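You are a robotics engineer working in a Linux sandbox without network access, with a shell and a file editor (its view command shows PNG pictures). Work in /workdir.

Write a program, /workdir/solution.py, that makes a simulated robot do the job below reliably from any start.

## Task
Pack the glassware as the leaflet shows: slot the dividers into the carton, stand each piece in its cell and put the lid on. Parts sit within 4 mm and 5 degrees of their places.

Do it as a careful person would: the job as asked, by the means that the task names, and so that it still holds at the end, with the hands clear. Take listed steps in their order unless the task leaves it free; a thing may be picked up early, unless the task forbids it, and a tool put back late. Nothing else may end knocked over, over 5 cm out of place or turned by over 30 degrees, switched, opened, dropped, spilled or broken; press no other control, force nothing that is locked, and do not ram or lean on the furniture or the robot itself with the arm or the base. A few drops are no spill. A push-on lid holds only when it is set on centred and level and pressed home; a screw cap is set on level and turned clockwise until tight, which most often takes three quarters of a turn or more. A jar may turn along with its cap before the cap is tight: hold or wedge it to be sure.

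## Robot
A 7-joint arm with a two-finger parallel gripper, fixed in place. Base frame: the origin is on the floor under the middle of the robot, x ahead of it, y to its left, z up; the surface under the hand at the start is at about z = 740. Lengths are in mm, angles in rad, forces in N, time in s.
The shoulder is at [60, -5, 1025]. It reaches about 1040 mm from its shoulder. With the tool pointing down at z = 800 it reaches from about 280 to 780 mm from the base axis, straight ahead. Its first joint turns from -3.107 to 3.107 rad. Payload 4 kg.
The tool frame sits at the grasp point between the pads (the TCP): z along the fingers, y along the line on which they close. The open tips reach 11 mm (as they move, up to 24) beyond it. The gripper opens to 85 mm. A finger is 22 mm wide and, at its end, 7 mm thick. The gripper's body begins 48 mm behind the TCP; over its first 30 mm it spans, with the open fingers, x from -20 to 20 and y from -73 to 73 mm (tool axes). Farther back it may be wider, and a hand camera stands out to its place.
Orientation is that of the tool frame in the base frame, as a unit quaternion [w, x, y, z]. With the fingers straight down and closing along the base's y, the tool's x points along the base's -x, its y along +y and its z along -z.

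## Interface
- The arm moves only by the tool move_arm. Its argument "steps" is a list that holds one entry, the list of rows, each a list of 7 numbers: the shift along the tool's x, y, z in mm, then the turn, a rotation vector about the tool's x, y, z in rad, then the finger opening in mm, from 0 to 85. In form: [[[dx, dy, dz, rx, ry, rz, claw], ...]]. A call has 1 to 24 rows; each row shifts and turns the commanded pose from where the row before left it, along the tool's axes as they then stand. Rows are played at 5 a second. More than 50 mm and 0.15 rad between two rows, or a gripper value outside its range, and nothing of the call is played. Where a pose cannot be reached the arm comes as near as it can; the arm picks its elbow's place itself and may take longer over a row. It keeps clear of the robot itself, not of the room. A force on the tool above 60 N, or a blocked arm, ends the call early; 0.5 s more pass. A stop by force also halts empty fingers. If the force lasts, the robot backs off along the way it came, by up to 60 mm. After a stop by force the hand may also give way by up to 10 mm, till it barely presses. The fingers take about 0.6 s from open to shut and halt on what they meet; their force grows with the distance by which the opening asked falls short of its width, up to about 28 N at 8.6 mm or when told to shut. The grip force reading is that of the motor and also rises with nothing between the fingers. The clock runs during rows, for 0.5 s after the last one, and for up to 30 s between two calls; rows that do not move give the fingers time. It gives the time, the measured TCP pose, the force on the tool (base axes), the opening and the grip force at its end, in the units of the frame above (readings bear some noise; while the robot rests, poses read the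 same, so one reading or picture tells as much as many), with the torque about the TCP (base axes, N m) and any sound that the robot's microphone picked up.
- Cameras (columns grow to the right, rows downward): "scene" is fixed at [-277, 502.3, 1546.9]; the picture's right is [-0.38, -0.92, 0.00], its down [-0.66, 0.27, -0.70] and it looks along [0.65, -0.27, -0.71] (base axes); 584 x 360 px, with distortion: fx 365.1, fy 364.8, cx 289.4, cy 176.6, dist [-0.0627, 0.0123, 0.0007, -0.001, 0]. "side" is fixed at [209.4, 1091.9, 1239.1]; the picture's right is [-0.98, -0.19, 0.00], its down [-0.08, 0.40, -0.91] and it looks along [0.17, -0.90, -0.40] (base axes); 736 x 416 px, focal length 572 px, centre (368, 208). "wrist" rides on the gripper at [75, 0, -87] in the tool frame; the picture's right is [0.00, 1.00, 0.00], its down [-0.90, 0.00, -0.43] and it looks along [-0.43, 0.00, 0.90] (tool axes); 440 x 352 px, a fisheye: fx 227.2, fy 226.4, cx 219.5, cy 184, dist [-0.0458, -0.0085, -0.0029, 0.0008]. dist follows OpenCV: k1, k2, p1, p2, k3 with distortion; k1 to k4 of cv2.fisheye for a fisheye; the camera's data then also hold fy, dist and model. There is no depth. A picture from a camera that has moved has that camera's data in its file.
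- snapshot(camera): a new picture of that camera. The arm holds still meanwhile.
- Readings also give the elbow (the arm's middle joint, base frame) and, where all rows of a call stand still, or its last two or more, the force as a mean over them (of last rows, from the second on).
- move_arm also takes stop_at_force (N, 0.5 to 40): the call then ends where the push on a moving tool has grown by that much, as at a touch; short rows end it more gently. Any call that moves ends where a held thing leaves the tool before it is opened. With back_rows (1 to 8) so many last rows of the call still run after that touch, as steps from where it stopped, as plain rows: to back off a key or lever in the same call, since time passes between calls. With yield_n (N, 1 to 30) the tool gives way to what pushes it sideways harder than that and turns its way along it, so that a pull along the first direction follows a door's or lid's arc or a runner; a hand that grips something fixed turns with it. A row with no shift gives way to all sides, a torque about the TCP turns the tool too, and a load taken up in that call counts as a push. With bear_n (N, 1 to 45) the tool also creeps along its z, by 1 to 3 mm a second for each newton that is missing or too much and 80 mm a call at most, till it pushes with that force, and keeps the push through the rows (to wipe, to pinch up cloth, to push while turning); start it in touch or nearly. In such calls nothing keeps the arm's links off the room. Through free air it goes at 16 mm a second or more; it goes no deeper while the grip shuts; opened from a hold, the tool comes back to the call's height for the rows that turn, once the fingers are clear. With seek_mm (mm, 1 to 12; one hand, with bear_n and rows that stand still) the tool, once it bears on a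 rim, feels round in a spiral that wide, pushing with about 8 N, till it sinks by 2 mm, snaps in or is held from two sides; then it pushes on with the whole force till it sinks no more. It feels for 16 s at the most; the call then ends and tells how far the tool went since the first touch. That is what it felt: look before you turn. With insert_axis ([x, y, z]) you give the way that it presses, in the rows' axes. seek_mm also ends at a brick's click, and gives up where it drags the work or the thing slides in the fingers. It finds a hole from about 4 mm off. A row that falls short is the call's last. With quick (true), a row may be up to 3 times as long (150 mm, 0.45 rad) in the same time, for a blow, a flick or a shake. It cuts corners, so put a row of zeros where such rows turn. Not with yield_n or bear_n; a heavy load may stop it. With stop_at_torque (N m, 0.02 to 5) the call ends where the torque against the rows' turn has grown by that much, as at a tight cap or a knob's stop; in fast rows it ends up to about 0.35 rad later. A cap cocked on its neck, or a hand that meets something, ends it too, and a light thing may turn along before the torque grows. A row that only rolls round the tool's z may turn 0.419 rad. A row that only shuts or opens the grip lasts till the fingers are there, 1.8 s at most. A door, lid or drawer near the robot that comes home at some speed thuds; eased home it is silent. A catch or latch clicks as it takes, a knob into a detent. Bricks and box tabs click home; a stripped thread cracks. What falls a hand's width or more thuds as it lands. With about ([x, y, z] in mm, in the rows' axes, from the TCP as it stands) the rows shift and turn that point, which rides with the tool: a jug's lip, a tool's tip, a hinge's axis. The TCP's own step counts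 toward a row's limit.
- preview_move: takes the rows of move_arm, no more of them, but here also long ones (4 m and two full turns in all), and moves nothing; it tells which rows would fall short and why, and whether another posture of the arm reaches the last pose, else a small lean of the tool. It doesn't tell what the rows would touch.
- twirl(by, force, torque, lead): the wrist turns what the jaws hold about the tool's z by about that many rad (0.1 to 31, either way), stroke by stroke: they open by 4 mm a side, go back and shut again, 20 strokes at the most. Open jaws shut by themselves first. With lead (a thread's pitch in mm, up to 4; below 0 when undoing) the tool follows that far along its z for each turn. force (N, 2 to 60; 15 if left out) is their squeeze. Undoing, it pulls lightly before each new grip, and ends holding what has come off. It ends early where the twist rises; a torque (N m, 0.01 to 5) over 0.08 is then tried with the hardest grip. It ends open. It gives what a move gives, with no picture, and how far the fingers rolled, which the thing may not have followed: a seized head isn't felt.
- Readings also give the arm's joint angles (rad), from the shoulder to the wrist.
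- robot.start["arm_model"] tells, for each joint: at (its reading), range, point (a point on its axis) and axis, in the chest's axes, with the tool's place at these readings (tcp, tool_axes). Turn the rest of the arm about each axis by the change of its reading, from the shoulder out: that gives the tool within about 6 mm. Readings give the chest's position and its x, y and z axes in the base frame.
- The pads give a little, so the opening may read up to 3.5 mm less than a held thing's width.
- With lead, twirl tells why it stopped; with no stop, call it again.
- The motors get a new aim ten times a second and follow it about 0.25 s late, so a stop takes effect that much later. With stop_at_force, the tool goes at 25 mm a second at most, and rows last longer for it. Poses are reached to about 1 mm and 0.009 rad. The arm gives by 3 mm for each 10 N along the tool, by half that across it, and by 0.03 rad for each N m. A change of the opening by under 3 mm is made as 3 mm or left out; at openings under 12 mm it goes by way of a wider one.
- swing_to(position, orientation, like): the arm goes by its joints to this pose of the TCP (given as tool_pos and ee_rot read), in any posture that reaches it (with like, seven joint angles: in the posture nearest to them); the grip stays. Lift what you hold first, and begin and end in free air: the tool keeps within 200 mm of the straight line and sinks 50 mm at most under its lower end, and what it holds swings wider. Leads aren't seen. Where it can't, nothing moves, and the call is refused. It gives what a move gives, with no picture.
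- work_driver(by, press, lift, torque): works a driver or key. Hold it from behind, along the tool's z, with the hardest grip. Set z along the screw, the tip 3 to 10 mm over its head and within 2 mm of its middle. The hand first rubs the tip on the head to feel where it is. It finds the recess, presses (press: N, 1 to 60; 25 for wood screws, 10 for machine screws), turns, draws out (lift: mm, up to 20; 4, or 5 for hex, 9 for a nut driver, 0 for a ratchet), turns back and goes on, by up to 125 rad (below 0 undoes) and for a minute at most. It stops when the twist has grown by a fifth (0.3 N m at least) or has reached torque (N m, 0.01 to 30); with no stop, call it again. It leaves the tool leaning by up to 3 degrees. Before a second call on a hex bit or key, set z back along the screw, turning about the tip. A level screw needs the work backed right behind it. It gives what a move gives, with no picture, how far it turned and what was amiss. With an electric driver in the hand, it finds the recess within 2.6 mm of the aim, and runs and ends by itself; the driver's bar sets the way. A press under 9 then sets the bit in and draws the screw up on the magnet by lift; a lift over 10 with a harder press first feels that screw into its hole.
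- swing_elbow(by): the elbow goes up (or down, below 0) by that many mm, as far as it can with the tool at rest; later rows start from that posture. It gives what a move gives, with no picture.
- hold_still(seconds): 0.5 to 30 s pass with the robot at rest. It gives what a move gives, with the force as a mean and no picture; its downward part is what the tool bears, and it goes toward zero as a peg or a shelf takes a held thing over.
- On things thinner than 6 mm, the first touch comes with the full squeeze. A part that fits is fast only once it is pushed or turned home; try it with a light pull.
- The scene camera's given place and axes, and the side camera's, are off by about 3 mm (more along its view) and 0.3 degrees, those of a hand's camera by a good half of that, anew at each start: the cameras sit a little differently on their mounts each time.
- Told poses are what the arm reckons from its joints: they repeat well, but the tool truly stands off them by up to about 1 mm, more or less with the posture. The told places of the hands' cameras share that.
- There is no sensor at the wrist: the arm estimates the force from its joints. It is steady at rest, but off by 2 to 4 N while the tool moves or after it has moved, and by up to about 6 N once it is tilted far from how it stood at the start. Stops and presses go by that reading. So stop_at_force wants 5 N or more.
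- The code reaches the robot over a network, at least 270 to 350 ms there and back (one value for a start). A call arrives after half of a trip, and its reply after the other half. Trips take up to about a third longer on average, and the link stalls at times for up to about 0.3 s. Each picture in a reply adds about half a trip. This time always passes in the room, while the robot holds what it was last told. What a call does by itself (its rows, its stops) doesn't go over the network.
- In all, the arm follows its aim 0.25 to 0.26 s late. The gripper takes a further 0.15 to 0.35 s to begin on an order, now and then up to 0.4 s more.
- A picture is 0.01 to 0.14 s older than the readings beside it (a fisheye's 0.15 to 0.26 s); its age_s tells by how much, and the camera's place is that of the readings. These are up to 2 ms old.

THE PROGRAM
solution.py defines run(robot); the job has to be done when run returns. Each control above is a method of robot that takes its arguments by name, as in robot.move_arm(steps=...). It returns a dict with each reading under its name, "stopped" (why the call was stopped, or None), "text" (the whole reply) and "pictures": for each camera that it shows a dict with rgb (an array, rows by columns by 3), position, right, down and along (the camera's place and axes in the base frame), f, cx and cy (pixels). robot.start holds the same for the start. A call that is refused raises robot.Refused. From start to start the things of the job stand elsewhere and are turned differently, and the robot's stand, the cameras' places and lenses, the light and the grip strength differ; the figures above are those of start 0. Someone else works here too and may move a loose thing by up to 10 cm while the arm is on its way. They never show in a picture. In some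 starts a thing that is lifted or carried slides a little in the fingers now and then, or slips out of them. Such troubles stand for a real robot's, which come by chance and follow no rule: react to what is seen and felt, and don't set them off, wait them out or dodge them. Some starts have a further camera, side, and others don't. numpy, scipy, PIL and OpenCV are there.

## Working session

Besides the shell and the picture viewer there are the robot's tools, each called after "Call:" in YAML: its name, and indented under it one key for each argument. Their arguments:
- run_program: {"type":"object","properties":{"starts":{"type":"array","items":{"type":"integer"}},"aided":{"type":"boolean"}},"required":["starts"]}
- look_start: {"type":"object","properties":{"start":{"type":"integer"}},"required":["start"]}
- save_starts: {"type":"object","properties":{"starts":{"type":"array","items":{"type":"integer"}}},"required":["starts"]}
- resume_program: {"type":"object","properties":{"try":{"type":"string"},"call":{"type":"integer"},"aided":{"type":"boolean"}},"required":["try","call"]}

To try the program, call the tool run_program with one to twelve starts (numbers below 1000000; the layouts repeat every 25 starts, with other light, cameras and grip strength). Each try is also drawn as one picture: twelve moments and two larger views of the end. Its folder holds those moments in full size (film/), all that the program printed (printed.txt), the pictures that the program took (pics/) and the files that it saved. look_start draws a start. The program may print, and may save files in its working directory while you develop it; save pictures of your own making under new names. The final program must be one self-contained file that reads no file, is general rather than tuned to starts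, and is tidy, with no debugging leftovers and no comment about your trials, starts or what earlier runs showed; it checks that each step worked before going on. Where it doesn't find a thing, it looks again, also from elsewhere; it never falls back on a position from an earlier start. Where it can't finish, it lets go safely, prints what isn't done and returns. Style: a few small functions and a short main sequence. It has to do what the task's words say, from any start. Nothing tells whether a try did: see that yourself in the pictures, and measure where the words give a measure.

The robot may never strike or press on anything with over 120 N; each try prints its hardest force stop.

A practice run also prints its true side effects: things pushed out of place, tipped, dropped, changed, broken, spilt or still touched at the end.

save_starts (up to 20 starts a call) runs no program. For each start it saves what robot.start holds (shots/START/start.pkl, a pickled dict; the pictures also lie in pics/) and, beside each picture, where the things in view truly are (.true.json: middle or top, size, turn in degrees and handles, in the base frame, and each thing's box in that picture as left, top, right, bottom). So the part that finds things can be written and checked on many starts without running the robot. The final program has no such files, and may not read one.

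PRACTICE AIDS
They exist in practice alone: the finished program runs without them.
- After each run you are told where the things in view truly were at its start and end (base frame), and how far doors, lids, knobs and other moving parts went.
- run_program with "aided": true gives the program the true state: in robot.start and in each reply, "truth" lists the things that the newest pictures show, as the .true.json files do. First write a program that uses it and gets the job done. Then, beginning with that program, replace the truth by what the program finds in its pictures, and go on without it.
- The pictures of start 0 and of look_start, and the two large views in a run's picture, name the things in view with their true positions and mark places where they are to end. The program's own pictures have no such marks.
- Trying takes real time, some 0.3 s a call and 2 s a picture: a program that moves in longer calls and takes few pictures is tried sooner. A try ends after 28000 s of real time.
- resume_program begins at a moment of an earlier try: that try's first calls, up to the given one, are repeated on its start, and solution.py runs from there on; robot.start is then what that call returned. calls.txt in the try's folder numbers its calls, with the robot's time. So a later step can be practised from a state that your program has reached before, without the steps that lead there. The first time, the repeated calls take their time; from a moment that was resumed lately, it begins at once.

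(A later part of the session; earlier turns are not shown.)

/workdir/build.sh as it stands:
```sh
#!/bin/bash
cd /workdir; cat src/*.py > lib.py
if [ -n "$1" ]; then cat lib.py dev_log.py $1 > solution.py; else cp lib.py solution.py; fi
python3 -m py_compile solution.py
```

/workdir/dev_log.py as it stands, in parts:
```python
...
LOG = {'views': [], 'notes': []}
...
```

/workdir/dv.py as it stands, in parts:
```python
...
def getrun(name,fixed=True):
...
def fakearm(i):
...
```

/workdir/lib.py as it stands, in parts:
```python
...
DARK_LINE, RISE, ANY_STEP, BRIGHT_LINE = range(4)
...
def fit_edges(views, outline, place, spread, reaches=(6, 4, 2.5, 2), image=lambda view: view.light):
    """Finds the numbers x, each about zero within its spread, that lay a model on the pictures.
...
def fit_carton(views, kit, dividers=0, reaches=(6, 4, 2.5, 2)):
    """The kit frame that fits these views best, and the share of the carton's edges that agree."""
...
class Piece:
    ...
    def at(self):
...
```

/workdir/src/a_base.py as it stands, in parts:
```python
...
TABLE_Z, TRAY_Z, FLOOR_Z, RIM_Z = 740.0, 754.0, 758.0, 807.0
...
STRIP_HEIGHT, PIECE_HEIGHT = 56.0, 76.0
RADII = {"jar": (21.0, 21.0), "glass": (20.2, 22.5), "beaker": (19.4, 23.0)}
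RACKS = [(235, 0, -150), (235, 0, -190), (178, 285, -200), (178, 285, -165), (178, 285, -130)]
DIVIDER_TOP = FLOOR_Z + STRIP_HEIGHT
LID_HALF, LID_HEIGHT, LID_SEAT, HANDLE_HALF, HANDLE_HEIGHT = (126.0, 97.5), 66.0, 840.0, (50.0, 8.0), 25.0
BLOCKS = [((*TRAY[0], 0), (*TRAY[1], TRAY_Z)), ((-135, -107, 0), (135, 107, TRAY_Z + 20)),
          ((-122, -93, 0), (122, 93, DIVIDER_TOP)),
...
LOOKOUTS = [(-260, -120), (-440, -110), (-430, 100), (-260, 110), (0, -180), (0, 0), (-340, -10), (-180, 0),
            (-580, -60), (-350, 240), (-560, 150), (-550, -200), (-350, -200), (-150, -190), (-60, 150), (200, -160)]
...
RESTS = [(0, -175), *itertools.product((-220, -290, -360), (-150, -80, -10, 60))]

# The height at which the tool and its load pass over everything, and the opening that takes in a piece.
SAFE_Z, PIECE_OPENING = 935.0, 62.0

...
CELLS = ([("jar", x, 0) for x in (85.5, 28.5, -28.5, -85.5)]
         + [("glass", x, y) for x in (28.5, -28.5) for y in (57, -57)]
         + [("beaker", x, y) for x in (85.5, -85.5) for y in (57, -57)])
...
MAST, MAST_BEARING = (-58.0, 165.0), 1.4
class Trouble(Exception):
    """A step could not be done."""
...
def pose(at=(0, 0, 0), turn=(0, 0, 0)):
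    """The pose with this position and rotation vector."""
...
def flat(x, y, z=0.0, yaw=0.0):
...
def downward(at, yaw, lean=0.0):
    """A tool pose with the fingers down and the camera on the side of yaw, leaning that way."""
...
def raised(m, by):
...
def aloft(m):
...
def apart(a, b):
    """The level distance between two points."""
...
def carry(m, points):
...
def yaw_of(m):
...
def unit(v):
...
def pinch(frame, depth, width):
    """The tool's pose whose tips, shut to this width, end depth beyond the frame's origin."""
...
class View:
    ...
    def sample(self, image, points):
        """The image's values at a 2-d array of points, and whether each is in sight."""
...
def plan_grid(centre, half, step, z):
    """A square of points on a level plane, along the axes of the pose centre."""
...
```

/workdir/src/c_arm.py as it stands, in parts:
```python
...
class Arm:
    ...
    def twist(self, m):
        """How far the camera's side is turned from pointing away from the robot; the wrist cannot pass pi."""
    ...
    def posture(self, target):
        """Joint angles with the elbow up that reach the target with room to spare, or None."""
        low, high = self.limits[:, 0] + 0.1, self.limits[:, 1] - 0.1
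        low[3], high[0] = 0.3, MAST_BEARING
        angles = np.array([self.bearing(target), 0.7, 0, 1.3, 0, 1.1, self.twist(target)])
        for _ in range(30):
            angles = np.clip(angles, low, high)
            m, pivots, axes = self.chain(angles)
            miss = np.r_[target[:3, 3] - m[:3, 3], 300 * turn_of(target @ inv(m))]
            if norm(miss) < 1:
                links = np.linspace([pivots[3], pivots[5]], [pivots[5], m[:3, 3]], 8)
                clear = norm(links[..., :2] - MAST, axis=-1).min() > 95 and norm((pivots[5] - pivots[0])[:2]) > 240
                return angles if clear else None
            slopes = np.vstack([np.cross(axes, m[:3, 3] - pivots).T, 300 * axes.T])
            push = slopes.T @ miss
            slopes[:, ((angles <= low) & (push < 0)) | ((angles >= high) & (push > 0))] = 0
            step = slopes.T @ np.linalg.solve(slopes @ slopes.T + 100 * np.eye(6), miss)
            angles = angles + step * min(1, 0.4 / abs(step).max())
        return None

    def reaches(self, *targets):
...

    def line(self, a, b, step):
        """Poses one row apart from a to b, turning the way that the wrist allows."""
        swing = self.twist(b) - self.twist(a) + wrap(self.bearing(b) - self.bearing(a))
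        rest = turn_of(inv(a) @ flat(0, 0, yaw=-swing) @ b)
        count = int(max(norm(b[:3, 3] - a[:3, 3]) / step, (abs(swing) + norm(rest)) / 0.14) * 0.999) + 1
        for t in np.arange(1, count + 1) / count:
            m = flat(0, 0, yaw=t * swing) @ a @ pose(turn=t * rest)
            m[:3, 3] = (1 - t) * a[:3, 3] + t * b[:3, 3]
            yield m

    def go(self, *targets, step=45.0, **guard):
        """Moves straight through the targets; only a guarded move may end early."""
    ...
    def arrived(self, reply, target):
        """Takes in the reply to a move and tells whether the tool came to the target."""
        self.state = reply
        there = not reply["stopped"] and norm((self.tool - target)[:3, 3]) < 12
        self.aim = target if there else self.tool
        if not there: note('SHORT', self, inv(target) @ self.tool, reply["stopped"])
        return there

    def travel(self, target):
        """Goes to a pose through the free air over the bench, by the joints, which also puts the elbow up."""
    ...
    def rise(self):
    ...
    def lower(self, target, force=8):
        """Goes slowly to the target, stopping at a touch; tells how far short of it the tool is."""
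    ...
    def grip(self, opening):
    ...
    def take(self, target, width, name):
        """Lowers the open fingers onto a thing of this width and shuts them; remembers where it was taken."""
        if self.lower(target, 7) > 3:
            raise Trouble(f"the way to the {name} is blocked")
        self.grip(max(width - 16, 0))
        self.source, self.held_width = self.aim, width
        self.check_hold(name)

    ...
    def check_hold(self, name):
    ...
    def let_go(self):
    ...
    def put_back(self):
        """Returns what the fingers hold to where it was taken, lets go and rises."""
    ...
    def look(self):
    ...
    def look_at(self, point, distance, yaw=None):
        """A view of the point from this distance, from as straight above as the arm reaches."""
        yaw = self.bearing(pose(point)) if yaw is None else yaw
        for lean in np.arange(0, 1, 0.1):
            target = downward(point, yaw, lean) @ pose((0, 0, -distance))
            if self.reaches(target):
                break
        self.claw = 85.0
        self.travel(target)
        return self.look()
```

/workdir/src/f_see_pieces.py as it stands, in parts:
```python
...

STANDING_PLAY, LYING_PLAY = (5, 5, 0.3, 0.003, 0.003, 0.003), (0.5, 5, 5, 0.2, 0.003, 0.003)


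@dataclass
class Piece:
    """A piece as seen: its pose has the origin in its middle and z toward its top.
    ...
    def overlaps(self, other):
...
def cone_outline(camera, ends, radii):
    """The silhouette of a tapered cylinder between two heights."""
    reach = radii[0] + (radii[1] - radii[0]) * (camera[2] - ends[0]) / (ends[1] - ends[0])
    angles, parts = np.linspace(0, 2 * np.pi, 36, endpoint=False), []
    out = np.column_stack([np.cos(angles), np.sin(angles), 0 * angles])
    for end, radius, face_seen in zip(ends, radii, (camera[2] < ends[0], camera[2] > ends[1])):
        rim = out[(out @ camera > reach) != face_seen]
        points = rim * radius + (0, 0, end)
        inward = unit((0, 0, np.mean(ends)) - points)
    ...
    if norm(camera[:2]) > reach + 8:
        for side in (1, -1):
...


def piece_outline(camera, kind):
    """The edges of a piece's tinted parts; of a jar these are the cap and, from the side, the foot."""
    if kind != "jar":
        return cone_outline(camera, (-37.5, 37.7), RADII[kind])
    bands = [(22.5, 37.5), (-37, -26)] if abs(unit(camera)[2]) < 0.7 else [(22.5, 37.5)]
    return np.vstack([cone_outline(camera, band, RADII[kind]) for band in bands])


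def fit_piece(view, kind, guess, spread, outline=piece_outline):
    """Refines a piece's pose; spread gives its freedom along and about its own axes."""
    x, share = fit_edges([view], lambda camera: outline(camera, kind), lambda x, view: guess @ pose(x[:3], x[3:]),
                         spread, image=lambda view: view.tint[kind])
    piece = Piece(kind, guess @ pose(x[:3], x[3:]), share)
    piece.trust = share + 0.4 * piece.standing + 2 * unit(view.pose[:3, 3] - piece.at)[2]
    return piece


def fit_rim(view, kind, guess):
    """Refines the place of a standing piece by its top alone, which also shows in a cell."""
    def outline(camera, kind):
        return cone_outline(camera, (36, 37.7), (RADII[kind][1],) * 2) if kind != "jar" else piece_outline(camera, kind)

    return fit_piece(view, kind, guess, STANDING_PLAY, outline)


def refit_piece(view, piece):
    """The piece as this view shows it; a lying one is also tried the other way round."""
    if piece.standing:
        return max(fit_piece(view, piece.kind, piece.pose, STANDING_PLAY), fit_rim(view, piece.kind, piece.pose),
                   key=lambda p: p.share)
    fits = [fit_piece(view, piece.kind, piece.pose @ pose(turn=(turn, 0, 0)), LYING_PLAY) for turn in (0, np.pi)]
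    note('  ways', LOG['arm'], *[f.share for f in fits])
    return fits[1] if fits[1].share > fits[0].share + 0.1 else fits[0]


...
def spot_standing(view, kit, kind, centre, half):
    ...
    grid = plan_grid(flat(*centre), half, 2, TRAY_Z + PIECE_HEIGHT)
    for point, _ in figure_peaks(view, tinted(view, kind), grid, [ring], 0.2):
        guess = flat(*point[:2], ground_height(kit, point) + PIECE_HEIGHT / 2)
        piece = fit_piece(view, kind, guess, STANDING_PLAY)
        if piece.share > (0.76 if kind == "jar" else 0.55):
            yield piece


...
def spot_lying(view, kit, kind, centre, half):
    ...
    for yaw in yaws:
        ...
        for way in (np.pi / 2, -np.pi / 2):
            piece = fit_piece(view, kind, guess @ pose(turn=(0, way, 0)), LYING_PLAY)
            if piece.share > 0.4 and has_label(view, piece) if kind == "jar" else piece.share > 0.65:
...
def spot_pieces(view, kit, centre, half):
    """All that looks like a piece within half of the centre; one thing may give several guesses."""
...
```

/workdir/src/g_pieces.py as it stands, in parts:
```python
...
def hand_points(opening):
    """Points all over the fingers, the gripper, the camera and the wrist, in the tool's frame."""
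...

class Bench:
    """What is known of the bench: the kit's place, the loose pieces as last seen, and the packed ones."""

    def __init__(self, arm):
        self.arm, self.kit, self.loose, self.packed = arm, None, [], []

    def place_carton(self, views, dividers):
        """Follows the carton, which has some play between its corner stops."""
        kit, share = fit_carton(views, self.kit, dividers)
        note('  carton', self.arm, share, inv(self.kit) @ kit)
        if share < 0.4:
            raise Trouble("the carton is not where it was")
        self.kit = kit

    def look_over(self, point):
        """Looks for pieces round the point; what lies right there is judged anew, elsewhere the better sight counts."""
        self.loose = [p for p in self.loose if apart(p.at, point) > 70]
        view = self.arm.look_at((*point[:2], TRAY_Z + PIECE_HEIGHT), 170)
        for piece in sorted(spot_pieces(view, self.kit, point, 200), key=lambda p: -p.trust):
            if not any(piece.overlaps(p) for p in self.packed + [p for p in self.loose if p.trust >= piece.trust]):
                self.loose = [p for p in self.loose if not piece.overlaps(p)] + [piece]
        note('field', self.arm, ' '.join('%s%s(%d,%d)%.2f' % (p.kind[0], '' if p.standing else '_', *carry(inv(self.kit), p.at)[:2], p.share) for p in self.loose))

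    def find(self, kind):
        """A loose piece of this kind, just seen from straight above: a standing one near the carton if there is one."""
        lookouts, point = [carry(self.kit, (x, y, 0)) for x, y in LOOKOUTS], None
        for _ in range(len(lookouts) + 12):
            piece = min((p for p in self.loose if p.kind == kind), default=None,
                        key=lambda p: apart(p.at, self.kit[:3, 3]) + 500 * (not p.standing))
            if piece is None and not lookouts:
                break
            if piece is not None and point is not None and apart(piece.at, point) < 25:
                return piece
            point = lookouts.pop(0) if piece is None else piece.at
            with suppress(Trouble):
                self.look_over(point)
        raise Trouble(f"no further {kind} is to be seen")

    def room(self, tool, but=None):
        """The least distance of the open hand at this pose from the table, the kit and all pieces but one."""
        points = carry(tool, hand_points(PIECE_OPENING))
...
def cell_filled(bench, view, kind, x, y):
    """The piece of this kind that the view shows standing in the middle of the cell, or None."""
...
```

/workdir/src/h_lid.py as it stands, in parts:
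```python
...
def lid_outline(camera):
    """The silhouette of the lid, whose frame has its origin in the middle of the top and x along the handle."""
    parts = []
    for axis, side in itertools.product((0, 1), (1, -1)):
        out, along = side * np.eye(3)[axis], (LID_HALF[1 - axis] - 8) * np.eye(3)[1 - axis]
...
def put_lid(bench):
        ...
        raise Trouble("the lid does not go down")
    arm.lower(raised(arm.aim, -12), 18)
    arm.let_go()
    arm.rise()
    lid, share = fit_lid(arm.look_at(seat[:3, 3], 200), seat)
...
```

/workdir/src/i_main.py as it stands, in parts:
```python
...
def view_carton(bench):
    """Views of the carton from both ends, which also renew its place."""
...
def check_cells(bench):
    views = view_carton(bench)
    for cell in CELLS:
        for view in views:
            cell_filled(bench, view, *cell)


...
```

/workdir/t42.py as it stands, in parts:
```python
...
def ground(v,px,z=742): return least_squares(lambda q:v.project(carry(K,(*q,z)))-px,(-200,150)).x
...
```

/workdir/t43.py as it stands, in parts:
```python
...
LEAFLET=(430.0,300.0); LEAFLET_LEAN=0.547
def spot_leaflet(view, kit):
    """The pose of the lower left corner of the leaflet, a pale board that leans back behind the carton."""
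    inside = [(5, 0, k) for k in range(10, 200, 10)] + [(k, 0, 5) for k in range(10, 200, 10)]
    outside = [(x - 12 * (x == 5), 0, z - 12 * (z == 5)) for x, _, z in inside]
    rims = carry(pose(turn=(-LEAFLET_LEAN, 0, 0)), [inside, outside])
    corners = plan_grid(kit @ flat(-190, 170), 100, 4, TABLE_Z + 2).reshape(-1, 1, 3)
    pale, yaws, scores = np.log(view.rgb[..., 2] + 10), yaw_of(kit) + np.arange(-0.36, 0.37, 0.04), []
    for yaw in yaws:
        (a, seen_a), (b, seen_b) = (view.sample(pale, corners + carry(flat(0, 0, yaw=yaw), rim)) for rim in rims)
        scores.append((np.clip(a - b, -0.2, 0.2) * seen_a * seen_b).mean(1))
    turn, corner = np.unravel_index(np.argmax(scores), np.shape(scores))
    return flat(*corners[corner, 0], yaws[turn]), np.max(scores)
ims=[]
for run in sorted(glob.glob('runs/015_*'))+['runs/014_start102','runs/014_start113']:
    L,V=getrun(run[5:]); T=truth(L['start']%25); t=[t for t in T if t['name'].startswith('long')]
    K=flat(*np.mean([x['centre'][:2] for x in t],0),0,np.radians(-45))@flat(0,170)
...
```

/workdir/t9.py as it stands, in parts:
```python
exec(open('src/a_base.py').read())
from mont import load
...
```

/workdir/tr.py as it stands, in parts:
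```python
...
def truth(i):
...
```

View /workdir/v/a.png

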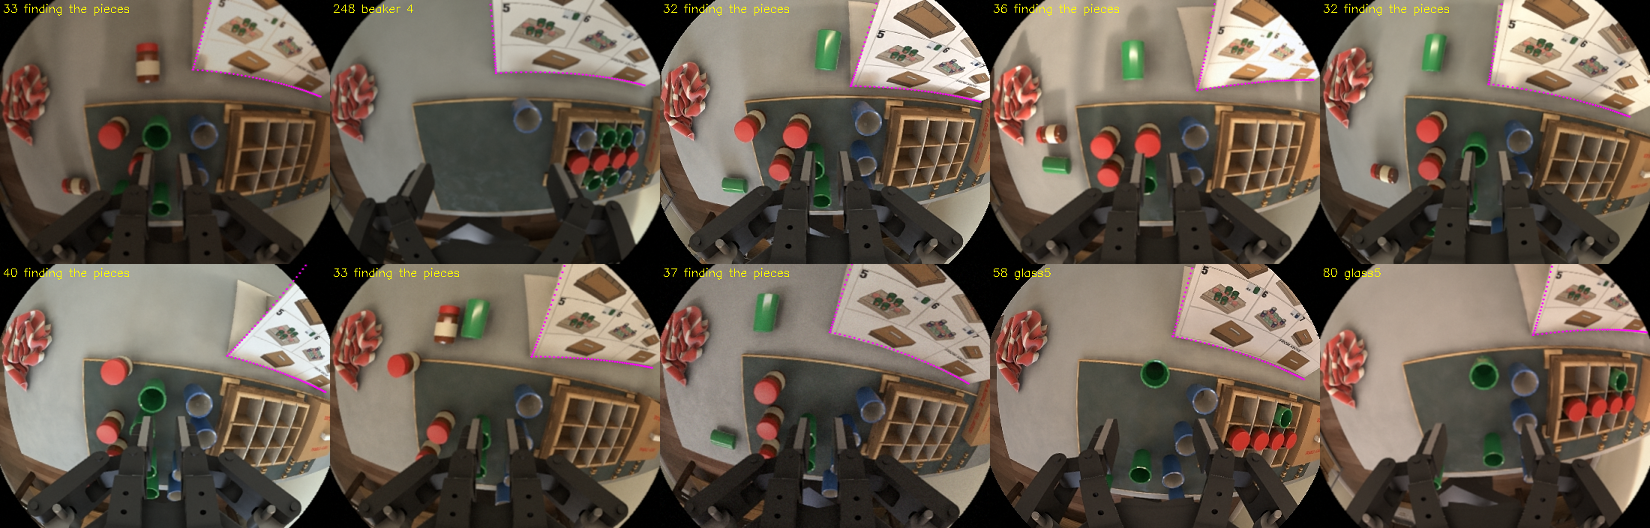

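```bash
cd /workdir && python3 - <<'EOF'
def edit(p,*pairs):
    s=open(p).read()
    for a,b in pairs:
        assert s.count(a)==1,(p,a,s.count(a))
        s=s.replace(a,b)
    open(p,'w').write(s)
edit('src/a_base.py',
('''RACKS = [''','''RIM_RADII = {"glass": 21.2, "beaker": 21.6}
RACKS = ['''),
('''BLOCKS = [''','''LEAFLET_WIDTH, LEAFLET_DEPTH, LEAFLET_HEIGHT, LEAFLET_LEAN = 430.0, 190.0, 257.0, 0.547
BLOCKS = ['''),
('''# The height at which the tool and its load pass over everything, and the opening that takes in a piece.
SAFE_Z, PIECE_OPENING = 935.0, 62.0''','''# The height at which the tool and its load pass over everything, and the openings that take in a piece.
SAFE_Z, WIDE, NARROW = 935.0, 62.0, 50.0'''))
edit('src/c_arm.py',
('low[3], high[0] = 0.3, MAST_BEARING','low[3], low[5], high[0] = 0.3, 0.4, MAST_BEARING'),
('''    def line(self''','''    def strain(self, target):
        """How near the wrist comes to the ends of its joints at this pose, from 0 to 1."""
        angles = self.posture(target)
        return 1.0 if angles is None else max(abs(angles[5] - 1.15) / 0.9, abs(angles[6]) / self.limits[6, 1])

    def line(self'''),
('''        there = not reply["stopped"] and norm((self.tool - target)[:3, 3]) < 12''',
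 '''        there = not reply["stopped"] and norm((self.tool - target)[:3, 3]) < 6 + 0.7 * norm(reply["wrist_force"])'''),
('if self.lower(target, 7) > 3:','if self.lower(target, 7) > 4:'),
('''        self.claw = 85.0
        self.travel(target)
        return self.look()''','''        self.travel(target)
        if self.claw < 85:
            self.grip(85)
        return self.look()'''))
edit('src/f_see_pieces.py',
('''def piece_outline(camera, kind):
    """The edges of a piece's tinted parts; of a jar these are the cap and, from the side, the foot."""
    if kind != "jar":
        return cone_outline(camera, (-37.5, 37.7), RADII[kind])
    bands = [(22.5, 37.5), (-37, -26)] if abs(unit(camera)[2]) < 0.7 else [(22.5, 37.5)]
    return np.vstack([cone_outline(camera, band, RADII[kind]) for band in bands])


def fit_piece(view, kind, guess, spread, outline=piece_outline):
    """Refines a piece's pose; spread gives its freedom along and about its own axes."""
    x, share = fit_edges([view], lambda camera: outline(camera, kind), lambda x, view: guess @ pose(x[:3], x[3:]),
                         spread, image=lambda view: view.tint[kind])
    piece = Piece(kind, guess @ pose(x[:3], x[3:]), share)
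    piece.trust = share + 0.4 * piece.standing + 2 * unit(view.pose[:3, 3] - piece.at)[2]
    return piece


def fit_rim(view, kind, guess):
    """Refines the place of a standing piece by its top alone, which also shows in a cell."""
    def outline(camera, kind):
        return cone_outline(camera, (36, 37.7), (RADII[kind][1],) * 2) if kind != "jar" else piece_outline(camera, kind)

    return fit_piece(view, kind, guess, STANDING_PLAY, outline)


def refit_piece(view, piece):
    """The piece as this view shows it; a lying one is also tried the other way round."""
    if piece.standing:
        return max(fit_piece(view, piece.kind, piece.pose, STANDING_PLAY), fit_rim(view, piece.kind, piece.pose),
                   key=lambda p: p.share)
    fits = [fit_piece(view, piece.kind, piece.pose @ pose(turn=(turn, 0, 0)), LYING_PLAY) for turn in (0, np.pi)]
    note('  ways', LOG['arm'], *[f.share for f in fits])
    return fits[1] if fits[1].share > fits[0].share + 0.1 else fits[0]
''','''def piece_outline(camera, kind, standing):
    """The edges of a piece's tinted parts: a jar's cap and foot, a glass's body or, if it stands, its rim."""
    if kind == "jar":
        bands = [(22.5, 37.5)] if standing else [(22.5, 37.5), (-37, -26)]
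        return np.vstack([cone_outline(camera, band, RADII[kind]) for band in bands])
    if not standing:
        return cone_outline(camera, (-37.5, 37.7), RADII[kind])
    rim = RIM_RADII[kind] * CIRCLE + (0, 0, 37.7)
    return np.column_stack([rim, np.cross((0, 0, 1), CIRCLE), CIRCLE, np.full(len(rim), BRIGHT_LINE)])


def fit_piece(view, kind, guess):
    """Refines a piece's pose as far as it can move on level ground."""
    standing = Piece(kind, guess).standing
    x, share = fit_edges([view], lambda camera: piece_outline(camera, kind, standing),
                         lambda x, view: guess @ pose(x[:3], x[3:]), STANDING_PLAY if standing else LYING_PLAY,
                         image=lambda view: view.tint[kind])
    trust = share + 0.4 * standing + 2 * unit((view.pose - guess)[:3, 3])[2]
    return Piece(kind, guess @ pose(x[:3], x[3:]), share, trust)
'''),
('''    angles, parts = np.linspace(0, 2 * np.pi, 36, endpoint=False), []
    out = np.column_stack([np.cos(angles), np.sin(angles), 0 * angles])
''','''    parts = []
'''),
('rim = out[(out @ camera > reach) != face_seen]','rim = CIRCLE[(CIRCLE @ camera > reach) != face_seen]'),
('''0.2, 0.003, 0.003)

''','''0.2, 0.003, 0.003)
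CIRCLE = np.array([(np.cos(angle), np.sin(angle), 0) for angle in np.radians(np.arange(0, 360, 10))])

'''),
('''        piece = fit_piece(view, kind, guess, STANDING_PLAY)
        if piece.share > (0.76 if kind == "jar" else 0.55):''','''        piece = fit_piece(view, kind, guess)
        if piece.share > 0.7:'''),
('guess @ pose(turn=(0, way, 0)), LYING_PLAY)','guess @ pose(turn=(0, way, 0)))'),
('[ring], 0.2)','[ring], 0.15)'))
open('src/f_see_pieces.py','a').write('''

def spot_leaflet(view, kit):
    """The pose of the left foot of the leaflet, a pale board that leans back behind the carton, or None."""
    steps = range(10, 200, 10)
    rims = [carry(pose(turn=(-LEAFLET_LEAN, 0, 0)), [(d, 0, k) for k in steps] + [(k, 0, d) for k in steps])
            for d in (6, -6)]
    feet = plan_grid(kit @ flat(-190, 170), 100, 4, TABLE_Z + 2).reshape(-1, 1, 3)
    pale, yaws, scores = np.log(view.rgb[..., 2] + 10), yaw_of(kit) + np.arange(-0.36, 0.37, 0.04), []
    for yaw in yaws:
        (inside, seen), (outside, _) = (view.sample(pale, feet + carry(flat(0, 0, yaw=yaw), rim)) for rim in rims)
        scores.append((np.clip((inside - outside) / 0.2, -1, 1) * seen).mean(1))
    turn, foot = np.unravel_index(np.argmax(scores), np.shape(scores))
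    return flat(*feet[foot, 0], yaws[turn]) if np.max(scores) > 0.85 else None
''')
s=open('src/g_pieces.py').read()
a=s.index('class Bench:')
s=s[:a]+'''class Bench:
    """What is known of the bench: where the kit and the leaflet are, the loose pieces and the packed ones."""

    def __init__(self, arm):
        self.arm, self.kit, self.leaflet, self.loose, self.packed = arm, None, None, [], []

    def place_carton(self, views, dividers):
        """Follows the carton, which has some play between its corner stops."""
        kit, share = fit_carton(views, self.kit, dividers)
        note('  carton', self.arm, share, inv(self.kit) @ kit)
        if share < 0.4:
            raise Trouble("the carton is not where it was")
        self.kit = kit

    def cell(self, x, y):
        """The pose of a piece that stands in this cell."""
        return self.kit @ flat(x, y, FLOOR_Z + PIECE_HEIGHT / 2)

    def look_over(self, point):
        """Looks for pieces round the point; what lies right there is judged anew, elsewhere the better sight counts."""
        self.loose = [p for p in self.loose if apart(p.at, point) > 70]
        view = self.arm.look_at((*point[:2], TRAY_Z + PIECE_HEIGHT), 170)
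        for piece in sorted(spot_pieces(view, self.kit, point, 200), key=lambda p: -p.trust):
            if not any(piece.overlaps(p) for p in self.packed + [p for p in self.loose if p.trust >= piece.trust]):
                self.loose = [p for p in self.loose if not piece.overlaps(p)] + [piece]
        if (leaflet := spot_leaflet(view, self.kit)) is not None:
            self.leaflet = leaflet
        note('field', self.arm, ' '.join('%s%s(%d,%d)%.2f' % (p.kind[0], '' if p.standing else '_', *carry(inv(self.kit), p.at)[:2], p.share) for p in self.loose), '' if leaflet is None else inv(self.kit) @ leaflet)

    def find(self, kind):
        """A loose piece of this kind, just seen from straight above: a standing one near the carton if there is one."""
        lookouts, point = [carry(self.kit, (x, y, 0)) for x, y in LOOKOUTS], None
        for _ in range(len(lookouts) + 12):
            piece = min((p for p in self.loose if p.kind == kind), default=None,
                        key=lambda p: apart(p.at, self.kit[:3, 3]) + 500 * (not p.standing))
            if piece is None and not lookouts:
                break
            if piece is not None and point is not None and apart(piece.at, point) < 25:
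                return piece
            point = lookouts.pop(0) if piece is None else piece.at
            with suppress(Trouble):
                self.look_over(point)
        raise Trouble(f"no further {kind} is to be seen")

    def room(self, tool, but, opening=NARROW):
        """The least distance of the open hand at this pose from the table and all on it but one piece."""
        points = carry(tool, hand_points(opening))
        local = carry(inv(self.kit), points)
        gaps = [local[:, 2] - TABLE_Z] + [np.maximum(low - local, local - high).max(1) for low, high in BLOCKS]
        if self.leaflet is not None:
            x, y, z = carry(inv(self.leaflet), points).T
            before = z * np.sin(LEAFLET_LEAN) - y * np.cos(LEAFLET_LEAN)
            gaps.append(np.max([-x, x - LEAFLET_WIDTH, before, y - LEAFLET_DEPTH, z - LEAFLET_HEIGHT], axis=0) - 5)
        for piece in self.loose + self.packed:
            if piece is not but:
                x, y, z = carry(inv(piece.pose), points).T
                radius = np.interp(z, (-PIECE_HEIGHT / 2, PIECE_HEIGHT / 2), RADII[piece.kind])
                gaps.append(np.maximum(np.hypot(x, y) - radius, abs(z) - PIECE_HEIGHT / 2) - 2 * piece.standing)
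        return np.min(gaps)


# ---------------------------------------------------------------- handling the pieces

def grasps(piece):
    """Poses of the tool in the piece's frame that hold it, each with a cost.

    A standing piece is held by its top, so that the tips stay over the dividers. For a lying piece
    the first and cheapest grasps slant from its top's side, which lets the hand stand it up.
    """
    if piece.standing:
        for yaw, lean in itertools.product(np.radians(np.arange(0, 360, 15)), (0, 0.1, 0.2, 0.3, 0.45, 0.6)):
            yield pinch(downward((0, 0, PIECE_HEIGHT / 2 - 8.5), yaw, lean), 9 - 11 * np.sin(lean), 44), 10 * lean
        return
    up = np.arctan2(*piece.pose[2, 1::-1])
    for side, slant, roll, by_end, depth in itertools.product(
            (0, np.pi), (0.4, 0.6, 0.8, *np.linspace(0.2, -1, 7)), (0, -0.2, 0.2, -0.4, 0.4), (0, 1), (12, 6)):
        frame = flat(0, 0, np.copysign(18, slant) if by_end else 6 * (slant > 0), up + roll)
        cost = 15 * (slant < 0.3 or side > 0) + 4 * abs(slant) + 8 * abs(roll) + 3 * by_end + 12 - depth
        yield pinch(frame @ pose(turn=(0, -np.pi / 2 - slant, 0)) @ flat(0, 0, yaw=side), depth, 44), cost


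def first_reached(arm, places, held):
    """Of these poses of a held thing, the first one that the arm reaches, also from above."""
    return next((place for place in places if arm.reaches(place @ inv(held), aloft(place @ inv(held)))), None)


def cell_pose(arm, cell, held):
    """The piece's pose in its cell with the fingers toward two corners, or None if the grip does not suit."""
    heading = yaw_of(pose(turn=(np.pi, 0, 0)) @ held)
    places = [cell @ flat(0, 0, yaw=heading + k * np.pi / 4) for k in (1, 3, 5, 7) if held[2, 2] < -0.94]
    return first_reached(arm, sorted(places, key=lambda place: abs(arm.twist(place @ inv(held)))), held)


def rest_pose(bench, piece, held):
    """A pose on a free spot of the tray from which the piece can be taken better: upright if the grip allows."""
    def upright(spot):
        place = spot @ flat(0, 0, PIECE_HEIGHT / 2)
        return place, place @ inv(held), 18

    def lying(spot):
        place = spot @ pose((0, 0, 21.5), (0, np.pi / 2, 0)) @ flat(0, 0, yaw=np.arctan2(-held[2, 1], held[2, 0]))
        return place, place @ next(grasps(Piece(piece.kind, place)))[0], 4

    arm, others = bench.arm, [p for p in bench.loose if p is not piece or p.standing]
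    spots = [bench.kit @ flat(x, y, TRAY_Z) for x, y in RESTS]
    for way, spot in itertools.product([upright, lying] if held[2, 2] < -0.25 else [lying], spots):
        if all(apart(spot[:3, 3], p.at) > 90 for p in others):
            turns = [way(spot @ flat(0, 0, yaw=yaw)) for yaw in np.radians(np.arange(0, 360, 15))]
            fits = [(arm.strain(tool) + arm.strain(aloft(tool)), place) for place, tool, margin in turns
                    if bench.room(tool, piece, WIDE) > margin and bench.room(place @ inv(held), piece, WIDE) > 1]
            easy = [place for strain, place in sorted(fits, key=lambda fit: fit[0]) if strain < 1.72]
            if (place := first_reached(arm, easy, held)) is not None:
                return place
    return None


def plan_move(bench, piece, cell=None):
    """The roomiest grasp of the piece and the pose to bring it to: its cell if it can be done, else a resting place."""
    arm, choices = bench.arm, []
    for grasp, cost in grasps(piece):
        room = min(bench.room(piece.pose @ grasp, piece), 12 if piece.standing else 4)
        if room > 0.5:
            choices.append((cost + 1.5 * abs(arm.twist(piece.pose @ grasp)) - 2 * room, grasp))
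    goals = [lambda held: cell_pose(arm, cell, held)] if cell is not None and piece.standing else []
    for goal in goals + [lambda held: rest_pose(bench, piece, held)]:
        slants_tried = set()
        for _, grasp in sorted(choices, key=lambda choice: choice[0]):
            slant = tuple(grasp[2, :3].round(2))
            if slant not in slants_tried and first_reached(arm, [piece.pose], inv(grasp)) is not None:
                slants_tried.add(slant)
                if (place := goal(inv(grasp))) is not None:
                    return grasp, place
    return None


def move_piece(bench, piece, grasp, place):
    """Checks from close by that the piece is still there, then takes it and sets it down at the place."""
    arm, kind = bench.arm, piece.kind
    arm.claw = WIDE if bench.room(piece.pose @ grasp, piece, WIDE) > 2 else NARROW
    arm.travel(raised(piece.pose @ grasp, 40 if piece.standing else 55))
    near = fit_piece(arm.look(), kind, piece.pose)
    note('near', arm, near.share, inv(piece.pose) @ near.pose, 'room', bench.room(piece.pose @ grasp, piece), 'in', grasp)
    if near.share < 0.45 or norm(near.at - piece.at) > 5:
        raise Trouble(f"the {kind} is not where it was seen")
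    arm.go(raised(near.pose @ grasp, 25 if piece.standing else 40), step=10)
    arm.take(near.pose @ grasp, 44, kind)
    tool = place @ inv(near.pose) @ arm.tool
    arm.rise()
    if piece.standing:
        arm.go(aloft(tool), step=30)
    else:
        arm.travel(aloft(tool))
    arm.check_hold(kind)
    arm.look()
    short = arm.lower(raised(tool, -1))
    note('down', arm, short, arm.state['joint angles'])
    arm.check_hold(kind)
    if short > 14:
        raise Trouble(f"the {kind} does not go down")
    arm.let_go()
    bench.loose = [p for p in bench.loose if p is not piece] + [Piece(kind, place)]
    arm.go(raised(arm.aim, 60), step=15)


def stands_in(piece, cell):
    return piece.standing and piece.share > 0.45 and apart(piece.at, cell[:3, 3]) < 3


def choose_move(bench, wanted, cell):
    """The move of the wanted piece or, where it has no room, of a neighbour that is in the way."""
    if (plan := plan_move(bench, wanted, cell)) is not None:
        return wanted, *plan
    for piece in sorted((p for p in bench.loose if p is not wanted), key=lambda p: apart(p.at, wanted.at))[:4]:
        if apart(piece.at, wanted.at) < 200 and (plan := plan_move(bench, piece)) is not None:
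            return piece, *plan
    raise Trouble(f"the {wanted.kind} cannot be reached")


def pack_piece(bench, kind, x, y):
    """Brings a piece into its cell, if need be by way of resting places and after moving neighbours away."""
    cell = bench.cell(x, y)
    for _ in range(8):
        piece = bench.find(kind)
        if not stands_in(piece, cell):
            piece, grasp, place = choose_move(bench, piece, cell)
            try:
                move_piece(bench, piece, grasp, place)
            except Trouble:
                mishap = bench.arm.tool[:3, 3]
                bench.arm.put_back()
                bench.look_over(mishap)
                raise
            if apart(place[:3, 3], cell[:3, 3]) > 10:
                continue
            piece = fit_piece(bench.arm.look(), kind, cell)
            note('  filled', bench.arm, piece.share, inv(cell) @ piece.pose)
        if stands_in(piece, cell):
            bench.loose = [p for p in bench.loose if not p.overlaps(piece)]
            bench.packed.append(piece)
            return
    raise Trouble(f"the {kind} does not come to stand in its cell")
'''
open('src/g_pieces.py','w').write(s)
edit('src/h_lid.py',('''    arm.lower(raised(arm.aim, -12), 18)
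''','''    arm.lower(raised(arm.aim, -12), 18)
    arm.go(arm.tool)
'''))
edit('src/i_main.py',('''    views = view_carton(bench)
    for cell in CELLS:
        for view in views:
            cell_filled(bench, view, *cell)
''','''    """Looks that every piece still stands in its cell, and packs anew what does not."""
    views = view_carton(bench)
    for kind, x, y in CELLS:
        cell = bench.cell(x, y)
        note('  check', bench.arm, *[a for view in views for p in [fit_piece(view, kind, cell)] for a in (p.share, apart(p.at, cell[:3, 3]))])
        if not any(stands_in(fit_piece(view, kind, cell), cell) for view in views):
            bench.packed = [p for p in bench.packed if apart(p.at, cell[:3, 3]) > 20]
            bench.look_over(cell[:3, 3])
            pack_piece(bench, kind, x, y)
'''))
EOF
./build.sh x_none.py && cat > t26.py <<'EOF'
exec(open('/workdir/dv.py').read().split("if __name__")[0])
def note(*a): pass
KIND={'small beaker':'beaker','cordial glass':'glass','spice jar':'jar'}
LEAF={3:(-202,178,-.04),17:(-254,166,.04),20:(-210,134,0),23:(-174,138,.2),22:(-258,150,0),5:(-130,154,-.04),8:(-186,142,.16),19:(-258,174,-.08),2:(-242,182,-.04),13:(-154,138,.12),
      4:(-250,152,0.03),6:(-192,155,0),7:(-200,145,.1),12:(-200,190,0),16:(-190,160,0),18:(-190,180,0),11:(-190,180,-.05),15:(-200,160,0)}
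EXTRA={8:(-364,191),12:(-310,195),16:(-395,195),18:(-375,190),11:(-390,190),15:(-405,195),13:(-385,195)}
def scene(i):
    a=fakearm(i); T=truth(i); t=[t for t in T if t['name'].startswith('long')]
    c=np.mean([x['centre'][:2] for x in t],0); yaw=np.radians(t[0]['yaw'])
    K=flat(*c,0,yaw)@flat(0,170)
    if norm(K[:2,3])<norm(c): K=flat(*c,0,yaw+np.pi)@flat(0,170)
    F=Bench(a); F.kit=K; l=LEAF.get(i,(-220,150,0)); F.leaflet=K@flat(l[0],l[1],742,l[2])
    if i in EXTRA: T=T+[dict(name='spice jar',centre=carry(K,(*EXTRA[i],762)))]
    for x in T:
        if 'strip' in x['name']: continue
        if x['centre'][2]>780: P=flat(*x['centre'])
        else:
            q=carry(inv(K),x['centre']); P=flat(*x['centre'],yaw_of(K)+(np.pi/2 if q[1]>150 else np.pi))@pose(turn=(0,np.pi/2,0))
        p=Piece(KIND[x['name']],P,1)
        if not any(p.overlaps(q) for q in F.loose): F.loose.append(p)
    return a,K,F
def simulate(a,K,F,cells=CELLS):
    o=[]
    for kind,x,y in cells:
        for n in range(6):
            P=[p for p in F.loose if p.kind==kind]
            if not P: break
            w=min(P,key=lambda p:500*(not p.standing)+norm(p.at-K[:3,3]))
            try: p,g,pl=choose_move(F,w,F.cell(x,y))
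            except Trouble: o.append('FAIL'); F.loose=[q for q in F.loose if q is not w]; break
            room=F.room(p.pose@g,p); F.loose=[q for q in F.loose if q is not p]
            if apart(pl[:3,3],carry(K,(x,y,0)))<10:
                l=round(10*np.arccos(min(1,-g[2,2])))
                o.append(kind[0]+('%d/%d'%(l,min(room,9)) if l or room<9 else '')); F.packed.append(Piece(kind,pl)); break
            o.append('[%s%s%s s%.1f z%.0f r%.1f>%s]'%(p.kind[0],'' if p is w else '!','_' if not p.standing else '', -np.arcsin(g[2,2]),g[2,3],room,('U' if pl[2,2]>.7 else 'L')+'%d,%d'%(*carry(inv(K),pl[:3,3])[:2].round(),))); F.loose.append(Piece(p.kind,pl,1))
        else: o.append('LOOP')
    return ' '.join(o)
if __name__=='__main__':
  for i in map(int,sys.argv[1:]):
    t0=time.time(); o=simulate(*scene(i)); print(i,'%.0fs'%(time.time()-t0),o,flush=True)
EOF
(python3 t26.py $(seq 0 12) > o1.txt & python3 t26.py $(seq 13 24) > o2.txt; wait); cat o1.txt o2.txt; grep -h SHORT runs/015_*/notes.txt | grep None | cut -c1-90 | head -20
```

```text
0 2s j j j g g g g b b b b
1 3s j j j1/9 g g g g b1/9 b b b
2 2s j j j g1/9 g2/9 g1/9 g b2/9 b b b
3 5s j [j_ s-0.4 z-4 r7.5>L0,-175] [j_ s0.4 z10 r7.0>U0,-175] j [j_ s0.4 z10 r7.5>U0,-175] j g1/9 g g g b2/9 b b b
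4 5s j [j_ s-0.2 z-2 r9.0>L0,-175] [j_ s0.4 z10 r7.0>U0,-175] j [j_ s0.4 z10 r7.5>U0,-175] j g g g g b b b b
5 2s j2/9 j j g g g g b b b b
6 5s j j [j_ s0.4 z10 r7.5>U0,-175] j g g g [g_ s-0.4 z-4 r7.5>L0,-175] [g_ s0.4 z10 r7.0>U0,-175] g b1/9 b b b
7 5s j j j g g g [g_ s-0.0 z6 r5.9>L0,-175] [g_ s0.4 z10 r7.0>U0,-175] g b b b b
8 7s j j j2/9 [j_ s-0.8 z-25 r0.5>L0,-175] [j_ s0.4 z10 r7.0>U0,-175] j g g g [g_ s-0.4 z-4 r7.5>L0,-175] [g_ s0.4 z10 r7.0>U0,-175] g b b b b
9 2s j j j g g g g b b b b
10 3s j j j g g g g b1/9 b b b
11 8s j j j [j_ s-0.6 z-5 r6.7>L0,-175] [j_ s0.4 z10 r7.0>U0,-175] j g1/9 g g1/9 [g_ s-0.0 z6 r11.0>L0,-175] [g_ s0.4 z10 r7.0>U0,-175] g b1/9 b1/9 b b
12 8s j j j [j_ s-0.2 z-2 r9.0>L0,-175] [j_ s0.4 z10 r7.0>U0,-175] j g g g [g_ s-0.4 z-4 r7.5>L0,-175] [g_ s0.4 z10 r7.0>U0,-175] g b b b b
13 6s j j [j_ s-0.2 z-2 r9.0>L0,-175] [j_ s0.4 z10 r7.0>U0,-175] j [j_ s0.4 z10 r7.5>U0,-175] j g g g g b1/9 b b b
14 3s j j j g g2/9 g g b1/9 b b b
15 6s j j j [j_ s-0.2 z-2 r9.0>L0,-175] [j_ s0.4 z10 r7.0>U0,-175] j g g g [g_ s0.4 z10 r7.5>U0,-175] g b b b b
16 7s j j [j_ s-0.2 z-2 r9.0>L0,-175] [j_ s0.4 z10 r7.0>U0,-175] j [j_ s0.4 z10 r7.5>U0,-175] j g g g [g_ s-0.2 z-2 r8.0>L0,-175] [g_ s0.4 z10 r7.0>U0,-175] g b b b b
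17 3s j j j g g g [g_ s-0.2 z-2 r9.0>L0,-175] [g_ s0.4 z10 r7.0>U0,-175] g b b b b
18 6s j j j [j_ s-0.0 z6 r11.0>L0,-175] [j_ s0.4 z10 r7.0>U0,-175] j g g [g_ s-0.0 z6 r11.0>L0,-175] [g_ s0.4 z10 r7.0>U0,-175] g [g_ s0.4 z10 r7.5>U0,-175] g b b b b
19 4s j j j g g [g_ s-0.4 z-4 r7.5>L0,-175] [g_ s0.4 z10 r7.0>U0,-175] g [g_ s0.4 z10 r7.5>U0,-175] g b b b b
20 4s j j j g g [b! s1.6 z42 r26.5>U0,-175] FAIL [g_ s0.4 z10 r7.5>U-290,-150] g b b b b
21 2s j j j g g g g b b b b
22 6s j j [j_ s0.4 z10 r7.5>U0,-175] j g g g [g_ s-0.4 z-4 r6.5>L0,-175] [g_ s0.4 z10 r7.0>U0,-175] g b b b b
23 6s j j [j_ s0.4 z10 r1.4>U0,-175] j g1/9 g [g_ s-0.4 z-4 r7.5>L0,-175] [g_ s0.4 z10 r7.0>U0,-175] g [g_ s0.4 z10 r6.5>U0,-175] g b2/9 b b b
24 3s j j j g g g g b b b b
809 v99 SHORT [7.3 -0.5 -11.5 | 3 13 7] None F [-6.2, -2.1, 16.9] w 16.0
813 v99 SHORT [-6.8 -0.7 10.0 | -7 -13 -2] None F [-1.6, -0.5, -0.3] w 30.4
584 v72 SHORT [32.1 2.1 -10.4 | 5 -8 1] None F [3.5, -2.2, 3.2] w 42.8 out of reach, appro
640 v76 SHORT [31.0 2.7 -11.0 | 2 -8 1] None F [2.8, -1.1, 3.8] w 43.2 out of reach, appro
694 v80 SHORT [35.5 0.7 -14.2 | 5 -6 6] None F [3.1, -2.1, 1.9] w 43.2 out of reach, appro
748 v84 SHORT [36.0 2.0 -13.8 | -0 -10 6] None F [2.4, -2.5, 2.5] w 44.0 out of reach, app
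802 v88 SHORT [35.4 1.5 -14.4 | 3 -7 4] None F [2.9, -1.7, 3.2] w 42.8 out of reach, appro
856 v92 SHORT [35.4 0.9 -13.8 | 3 -11 4] None F [3.3, -2.4, 1.5] w 43.5 out of reach, appr
779 v96 SHORT [3.7 -0.5 -12.9 | 1 9 4] None F [-3.5, -3.8, 18.0] w 16.0
783 v96 SHORT [-4.2 0.0 11.9 | -4 -7 -3] None F [-1.0, -1.4, 0.5] w 30.0
```

```bash
cd /workdir && cat > t44.py <<'EOF'
exec(open('/workdir/t26.py').read().split("if __name__=='__main__':\n  for")[0])
for i,run,n in ((20,'015_start120',57),(8,'015_start408',46)):
    a,K,F=scene(i); L,V=getrun(run); v=V[n]
    P=sorted(spot_pieces(v,K,v.tool[:3,3],200),key=lambda p:-p.trust); Q=[]
    for p in P:
        if not any(p.overlaps(q) for q in Q): Q.append(p)
    print([(p.kind,p.standing,carry(inv(K),p.at).round(1),(inv(K)@p.pose)[:3,2].round(2),round(p.share,2)) for p in Q if not p.standing])
    lf=spot_leaflet(v,K); print(None if lf is None else (inv(K)@lf)[:3,3])
    F.loose=[p for p in Q if not p.standing]; w=min(F.loose,key=lambda p:p.at[0] if i==8 else -p.at[0])
    R=[]
    up = np.arctan2(*w.pose[2, 1::-1])
    for slant,roll,z,depth in itertools.product((-.4,-.6,-.8,-1,-1.2),(0,-.2,.2,-.3,.3,-.4,.4,.5,-.5),(-18,-26),(12,6,3)):
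        g=pinch(flat(0,0,z,up+roll)@pose(turn=(0,-np.pi/2-slant,0)),depth,44); r=F.room(w.pose@g,w)
        if r>-8: R.append((round(r,1),slant,roll,z,depth,a.reaches(w.pose@g,aloft(w.pose@g))))
    for r in sorted(R)[::-1][:16]: print(*r)
EOF
python3 t44.py
```

```text
[('glass', np.False_, array([-255.1,  207.9,  762.1]), array([ 0.13,  0.99, -0.  ]), np.float64(1.0))]
[-210.  134.  742.]
3.8 -0.4 -0.4 -18 3 True
3.8 -0.4 -0.4 -26 3 True
2.2 -0.6 -0.4 -18 3 True
2.2 -0.6 -0.4 -26 3 True
2.0 -1 -0.3 -26 3 True
1.6 -0.6 -0.3 -26 3 True
1.5 -0.8 -0.3 -26 3 True
1.3 -0.4 -0.3 -26 3 True
1.2 -0.4 -0.4 -18 6 True
1.2 -0.4 -0.4 -26 6 True
1.1 -0.4 -0.5 -18 3 True
1.1 -0.4 -0.5 -26 3 True
0.9 -0.8 -0.4 -26 3 True
0.7 -0.8 -0.4 -18 3 True
0.4 -0.4 -0.3 -26 6 True
0.3 -0.4 -0.3 -18 3 True
[('glass', np.False_, array([-310.3,  203.2,  761.7]), array([0.07, 1.  , 0.  ]), np.float64(0.9)), ('jar', np.False_, array([-364.9,  189.7,  761.6]), array([0.03, 1.  , 0.  ]), np.float64(0.59))]
[-182.  142.  742.]
3.2 -0.4 -0.3 -26 3 True
3.2 -0.4 -0.4 -26 3 True
2.8 -0.6 -0.3 -26 3 True
2.7 -0.4 -0.4 -18 3 True
2.5 -0.8 -0.2 -26 3 True
2.5 -0.8 -0.3 -26 3 True
2.3 -0.6 -0.2 -26 3 True
2.2 -1 -0.2 -26 3 True
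2.0 -1 -0.3 -26 3 True
1.9 -0.4 -0.3 -26 6 True
1.7 -0.4 -0.2 -26 3 True
1.6 -0.6 -0.4 -18 3 True
1.6 -0.6 -0.4 -26 3 True
1.1 -0.6 -0.2 -26 6 True
1.1 -0.6 -0.3 -26 6 True
1.0 -0.4 -0.3 -18 3 True
```

```bash
cd /workdir && cat > ed.py <<'EOF'
def edit(p,*pairs):
    s=open(p).read()
    for a,b in pairs:
        assert s.count(a)==1,(p,a,s.count(a))
        s=s.replace(a,b)
    open(p,'w').write(s)
EOF
python3 - <<'EOF'
from ed import edit
edit('src/g_pieces.py',
('z - LEAFLET_HEIGHT], axis=0) - 5)','z - LEAFLET_HEIGHT], axis=0) / 2)'),
('(0, -0.2, 0.2, -0.4, 0.4), (0, 1), (12, 6)):','np.linspace(-0.4, 0.4, 9), (0, 1), (12, 5)):'),
('np.copysign(18, slant)','np.copysign(23, slant)'),
('+ 3 * by_end + 12 - depth','+ 3 * by_end - 0.7 * depth'),
("""(0, np.pi), (0.4, 0.6, 0.8, *np.linspace(0.2, -1, 7)), np""","""(0, np.pi), (0.4, 0.7, *np.linspace(0.2, -1, 7)), np"""),
("slant = tuple(grasp[2, :3].round(2))","slant = tuple(grasp[2, :3].round(2))"),
('''frame = flat(0, 0, np.copysign(23, slant) if by_end else 6 * (slant > 0), up + roll)''','''frame = flat(0, 0, np.copysign(23, slant - 0.1) if by_end else 6 * (slant > 0.1), up + roll)'''))
EOF
./build.sh x_none.py; (python3 t26.py 3 6 7 8 > o1.txt & python3 t26.py 20 23 16 18 > o2.txt; wait); cat o1.txt o2.txt
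```

```text
3 14s j [g! s1.6 z42 r18.2>U0,-175] [b! s1.6 z42 r26.5>U-290,60] FAIL FAIL g1/9 g g g b2/9 b b b
6 13s j j [j_ s0.4 z10 r7.5>U0,-175] j g g g [b! s1.6 z42 r15.6>U0,-175] FAIL b1/9 b b b
7 12s j j j g g g [b! s1.6 z42 r26.5>U0,-175] FAIL b b b b
8 20s j j j2/9 FAIL g g g [b! s1.6 z42 r26.5>U0,-175] FAIL b b b b
20 9s j j j g g [b! s1.6 z42 r20.6>U0,-175] FAIL [g_ s0.4 z10 r7.5>U-290,-150] g b b b b
23 16s j j [j_ s0.4 z12 r7.7>U0,-175] j g1/9 g [b! s1.6 z42 r26.5>U0,-175] FAIL [g_ s0.4 z10 r6.5>U-290,-150] g b2/9 b b b
16 26s j j FAIL [j_ s0.4 z10 r7.5>U0,-175] j g g g [b! s1.6 z42 r26.5>U0,-175] FAIL b b b b
18 22s j j j FAIL g g [b! s1.6 z42 r26.5>U0,-175] FAIL [g_ s0.4 z10 r7.5>U-290,-80] g b b b b
```

```bash
cd /workdir && python3 - <<'EOF'
s=open('src/g_pieces.py').read()
a=s.index('def grasps(piece):'); b=s.index('def first_reached')
s=s[:a]+'''def side_grasp(lying, slant=0.4, roll=0.0, shift=6.0, depth=12.0, turn=0.0):
    """A grasp from above on a piece that lies in this pose. The plain one lets the hand stand the piece up."""
    up = np.arctan2(lying[2, 1], lying[2, 0])
    return pinch(flat(0, 0, shift, up + roll) @ pose(turn=(0, -np.pi / 2 - slant, 0)) @ flat(0, 0, yaw=turn), depth, 44)


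def grasps(piece):
    """Poses of the tool in the piece's frame that hold it, each with a cost.

    A standing piece is held by its top, so that the tips stay over the dividers. A lying piece
    that is hemmed in can also be taken by one end, with the very tips, or with the hand rolled aside.
    """
    if piece.standing:
        for yaw, lean in itertools.product(np.radians(np.arange(0, 360, 15)), (0, 0.1, 0.2, 0.3, 0.45, 0.6)):
            yield pinch(downward((0, 0, PIECE_HEIGHT / 2 - 8.5), yaw, lean), 9 - 11 * np.sin(lean), 44), 10 * lean
        return
    for slant, roll, by_end, depth, turn in itertools.product(
            (0.7, *np.linspace(0.4, -1, 8)), np.linspace(-0.4, 0.4, 9), (0, 1), (12, 5), (0, np.pi)):
        shift = np.copysign(23, slant - 0.1) if by_end else 6 * (slant > 0.1)
        yield (side_grasp(piece.pose, slant, roll, shift, depth, turn),
               15 * (slant < 0.3 or turn > 0) + 4 * abs(slant) + 8 * abs(roll) + 3 * by_end - 0.7 * depth)


'''+s[b:]
s=s.replace("place @ next(grasps(Piece(piece.kind, place)))[0], 4","place @ side_grasp(place), 4")
open('src/g_pieces.py','w').write(s)
EOF
./build.sh x_none.py; (python3 t26.py 3 6 7 8 > o1.txt & python3 t26.py 20 23 16 18 > o2.txt; wait); cat o1.txt o2.txt
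```

```text
3 6s j [j_ s-0.4 z-4 r7.5>L0,-175] [j_ s0.4 z10 r7.0>U0,-175] j [j_ s0.4 z10 r7.5>U0,-175] j g1/9 g g g b2/9 b b b
6 5s j j [j_ s0.4 z10 r7.5>U0,-175] j g g g [g_ s-0.4 z-4 r7.5>L0,-175] [g_ s0.4 z10 r7.0>U0,-175] g b1/9 b b b
7 6s j j j g g g [g_ s-0.0 z-0 r5.8>L0,-175] [g_ s0.4 z10 r7.0>U0,-175] g b b b b
8 9s j j j2/9 [j_ s-0.6 z-28 r0.7>L0,-175] [j_ s0.4 z10 r7.0>U0,-175] j g g g [g_ s-0.4 z-4 r7.5>L0,-175] [g_ s0.4 z10 r7.0>U0,-175] g b b b b
20 6s j j j g g [g_ s-0.2 z-3 r2.2>L0,-175] [g_ s0.4 z10 r7.0>U0,-175] g [g_ s0.4 z10 r7.5>U0,-175] g b b b b
23 6s j j [j_ s0.4 z12 r7.7>U0,-175] j g1/9 g [g_ s-0.4 z-4 r7.5>L0,-175] [g_ s0.4 z10 r7.0>U0,-175] g [g_ s0.4 z10 r6.5>U0,-175] g b2/9 b b b
16 10s j j [j_ s-0.2 z-2 r9.0>L0,-175] [j_ s0.4 z10 r7.0>U0,-175] j [j_ s0.4 z10 r7.5>U0,-175] j g g g [g_ s-0.2 z-2 r8.0>L0,-175] [g_ s0.4 z10 r7.0>U0,-175] g b b b b
18 11s j j j [j_ s-0.0 z-0 r11.0>L0,-175] [j_ s0.4 z10 r7.0>U0,-175] j g g [g_ s-0.0 z-0 r11.0>L0,-175] [g_ s0.4 z10 r7.0>U0,-175] g [g_ s0.4 z10 r7.5>U0,-175] g b b b b
```

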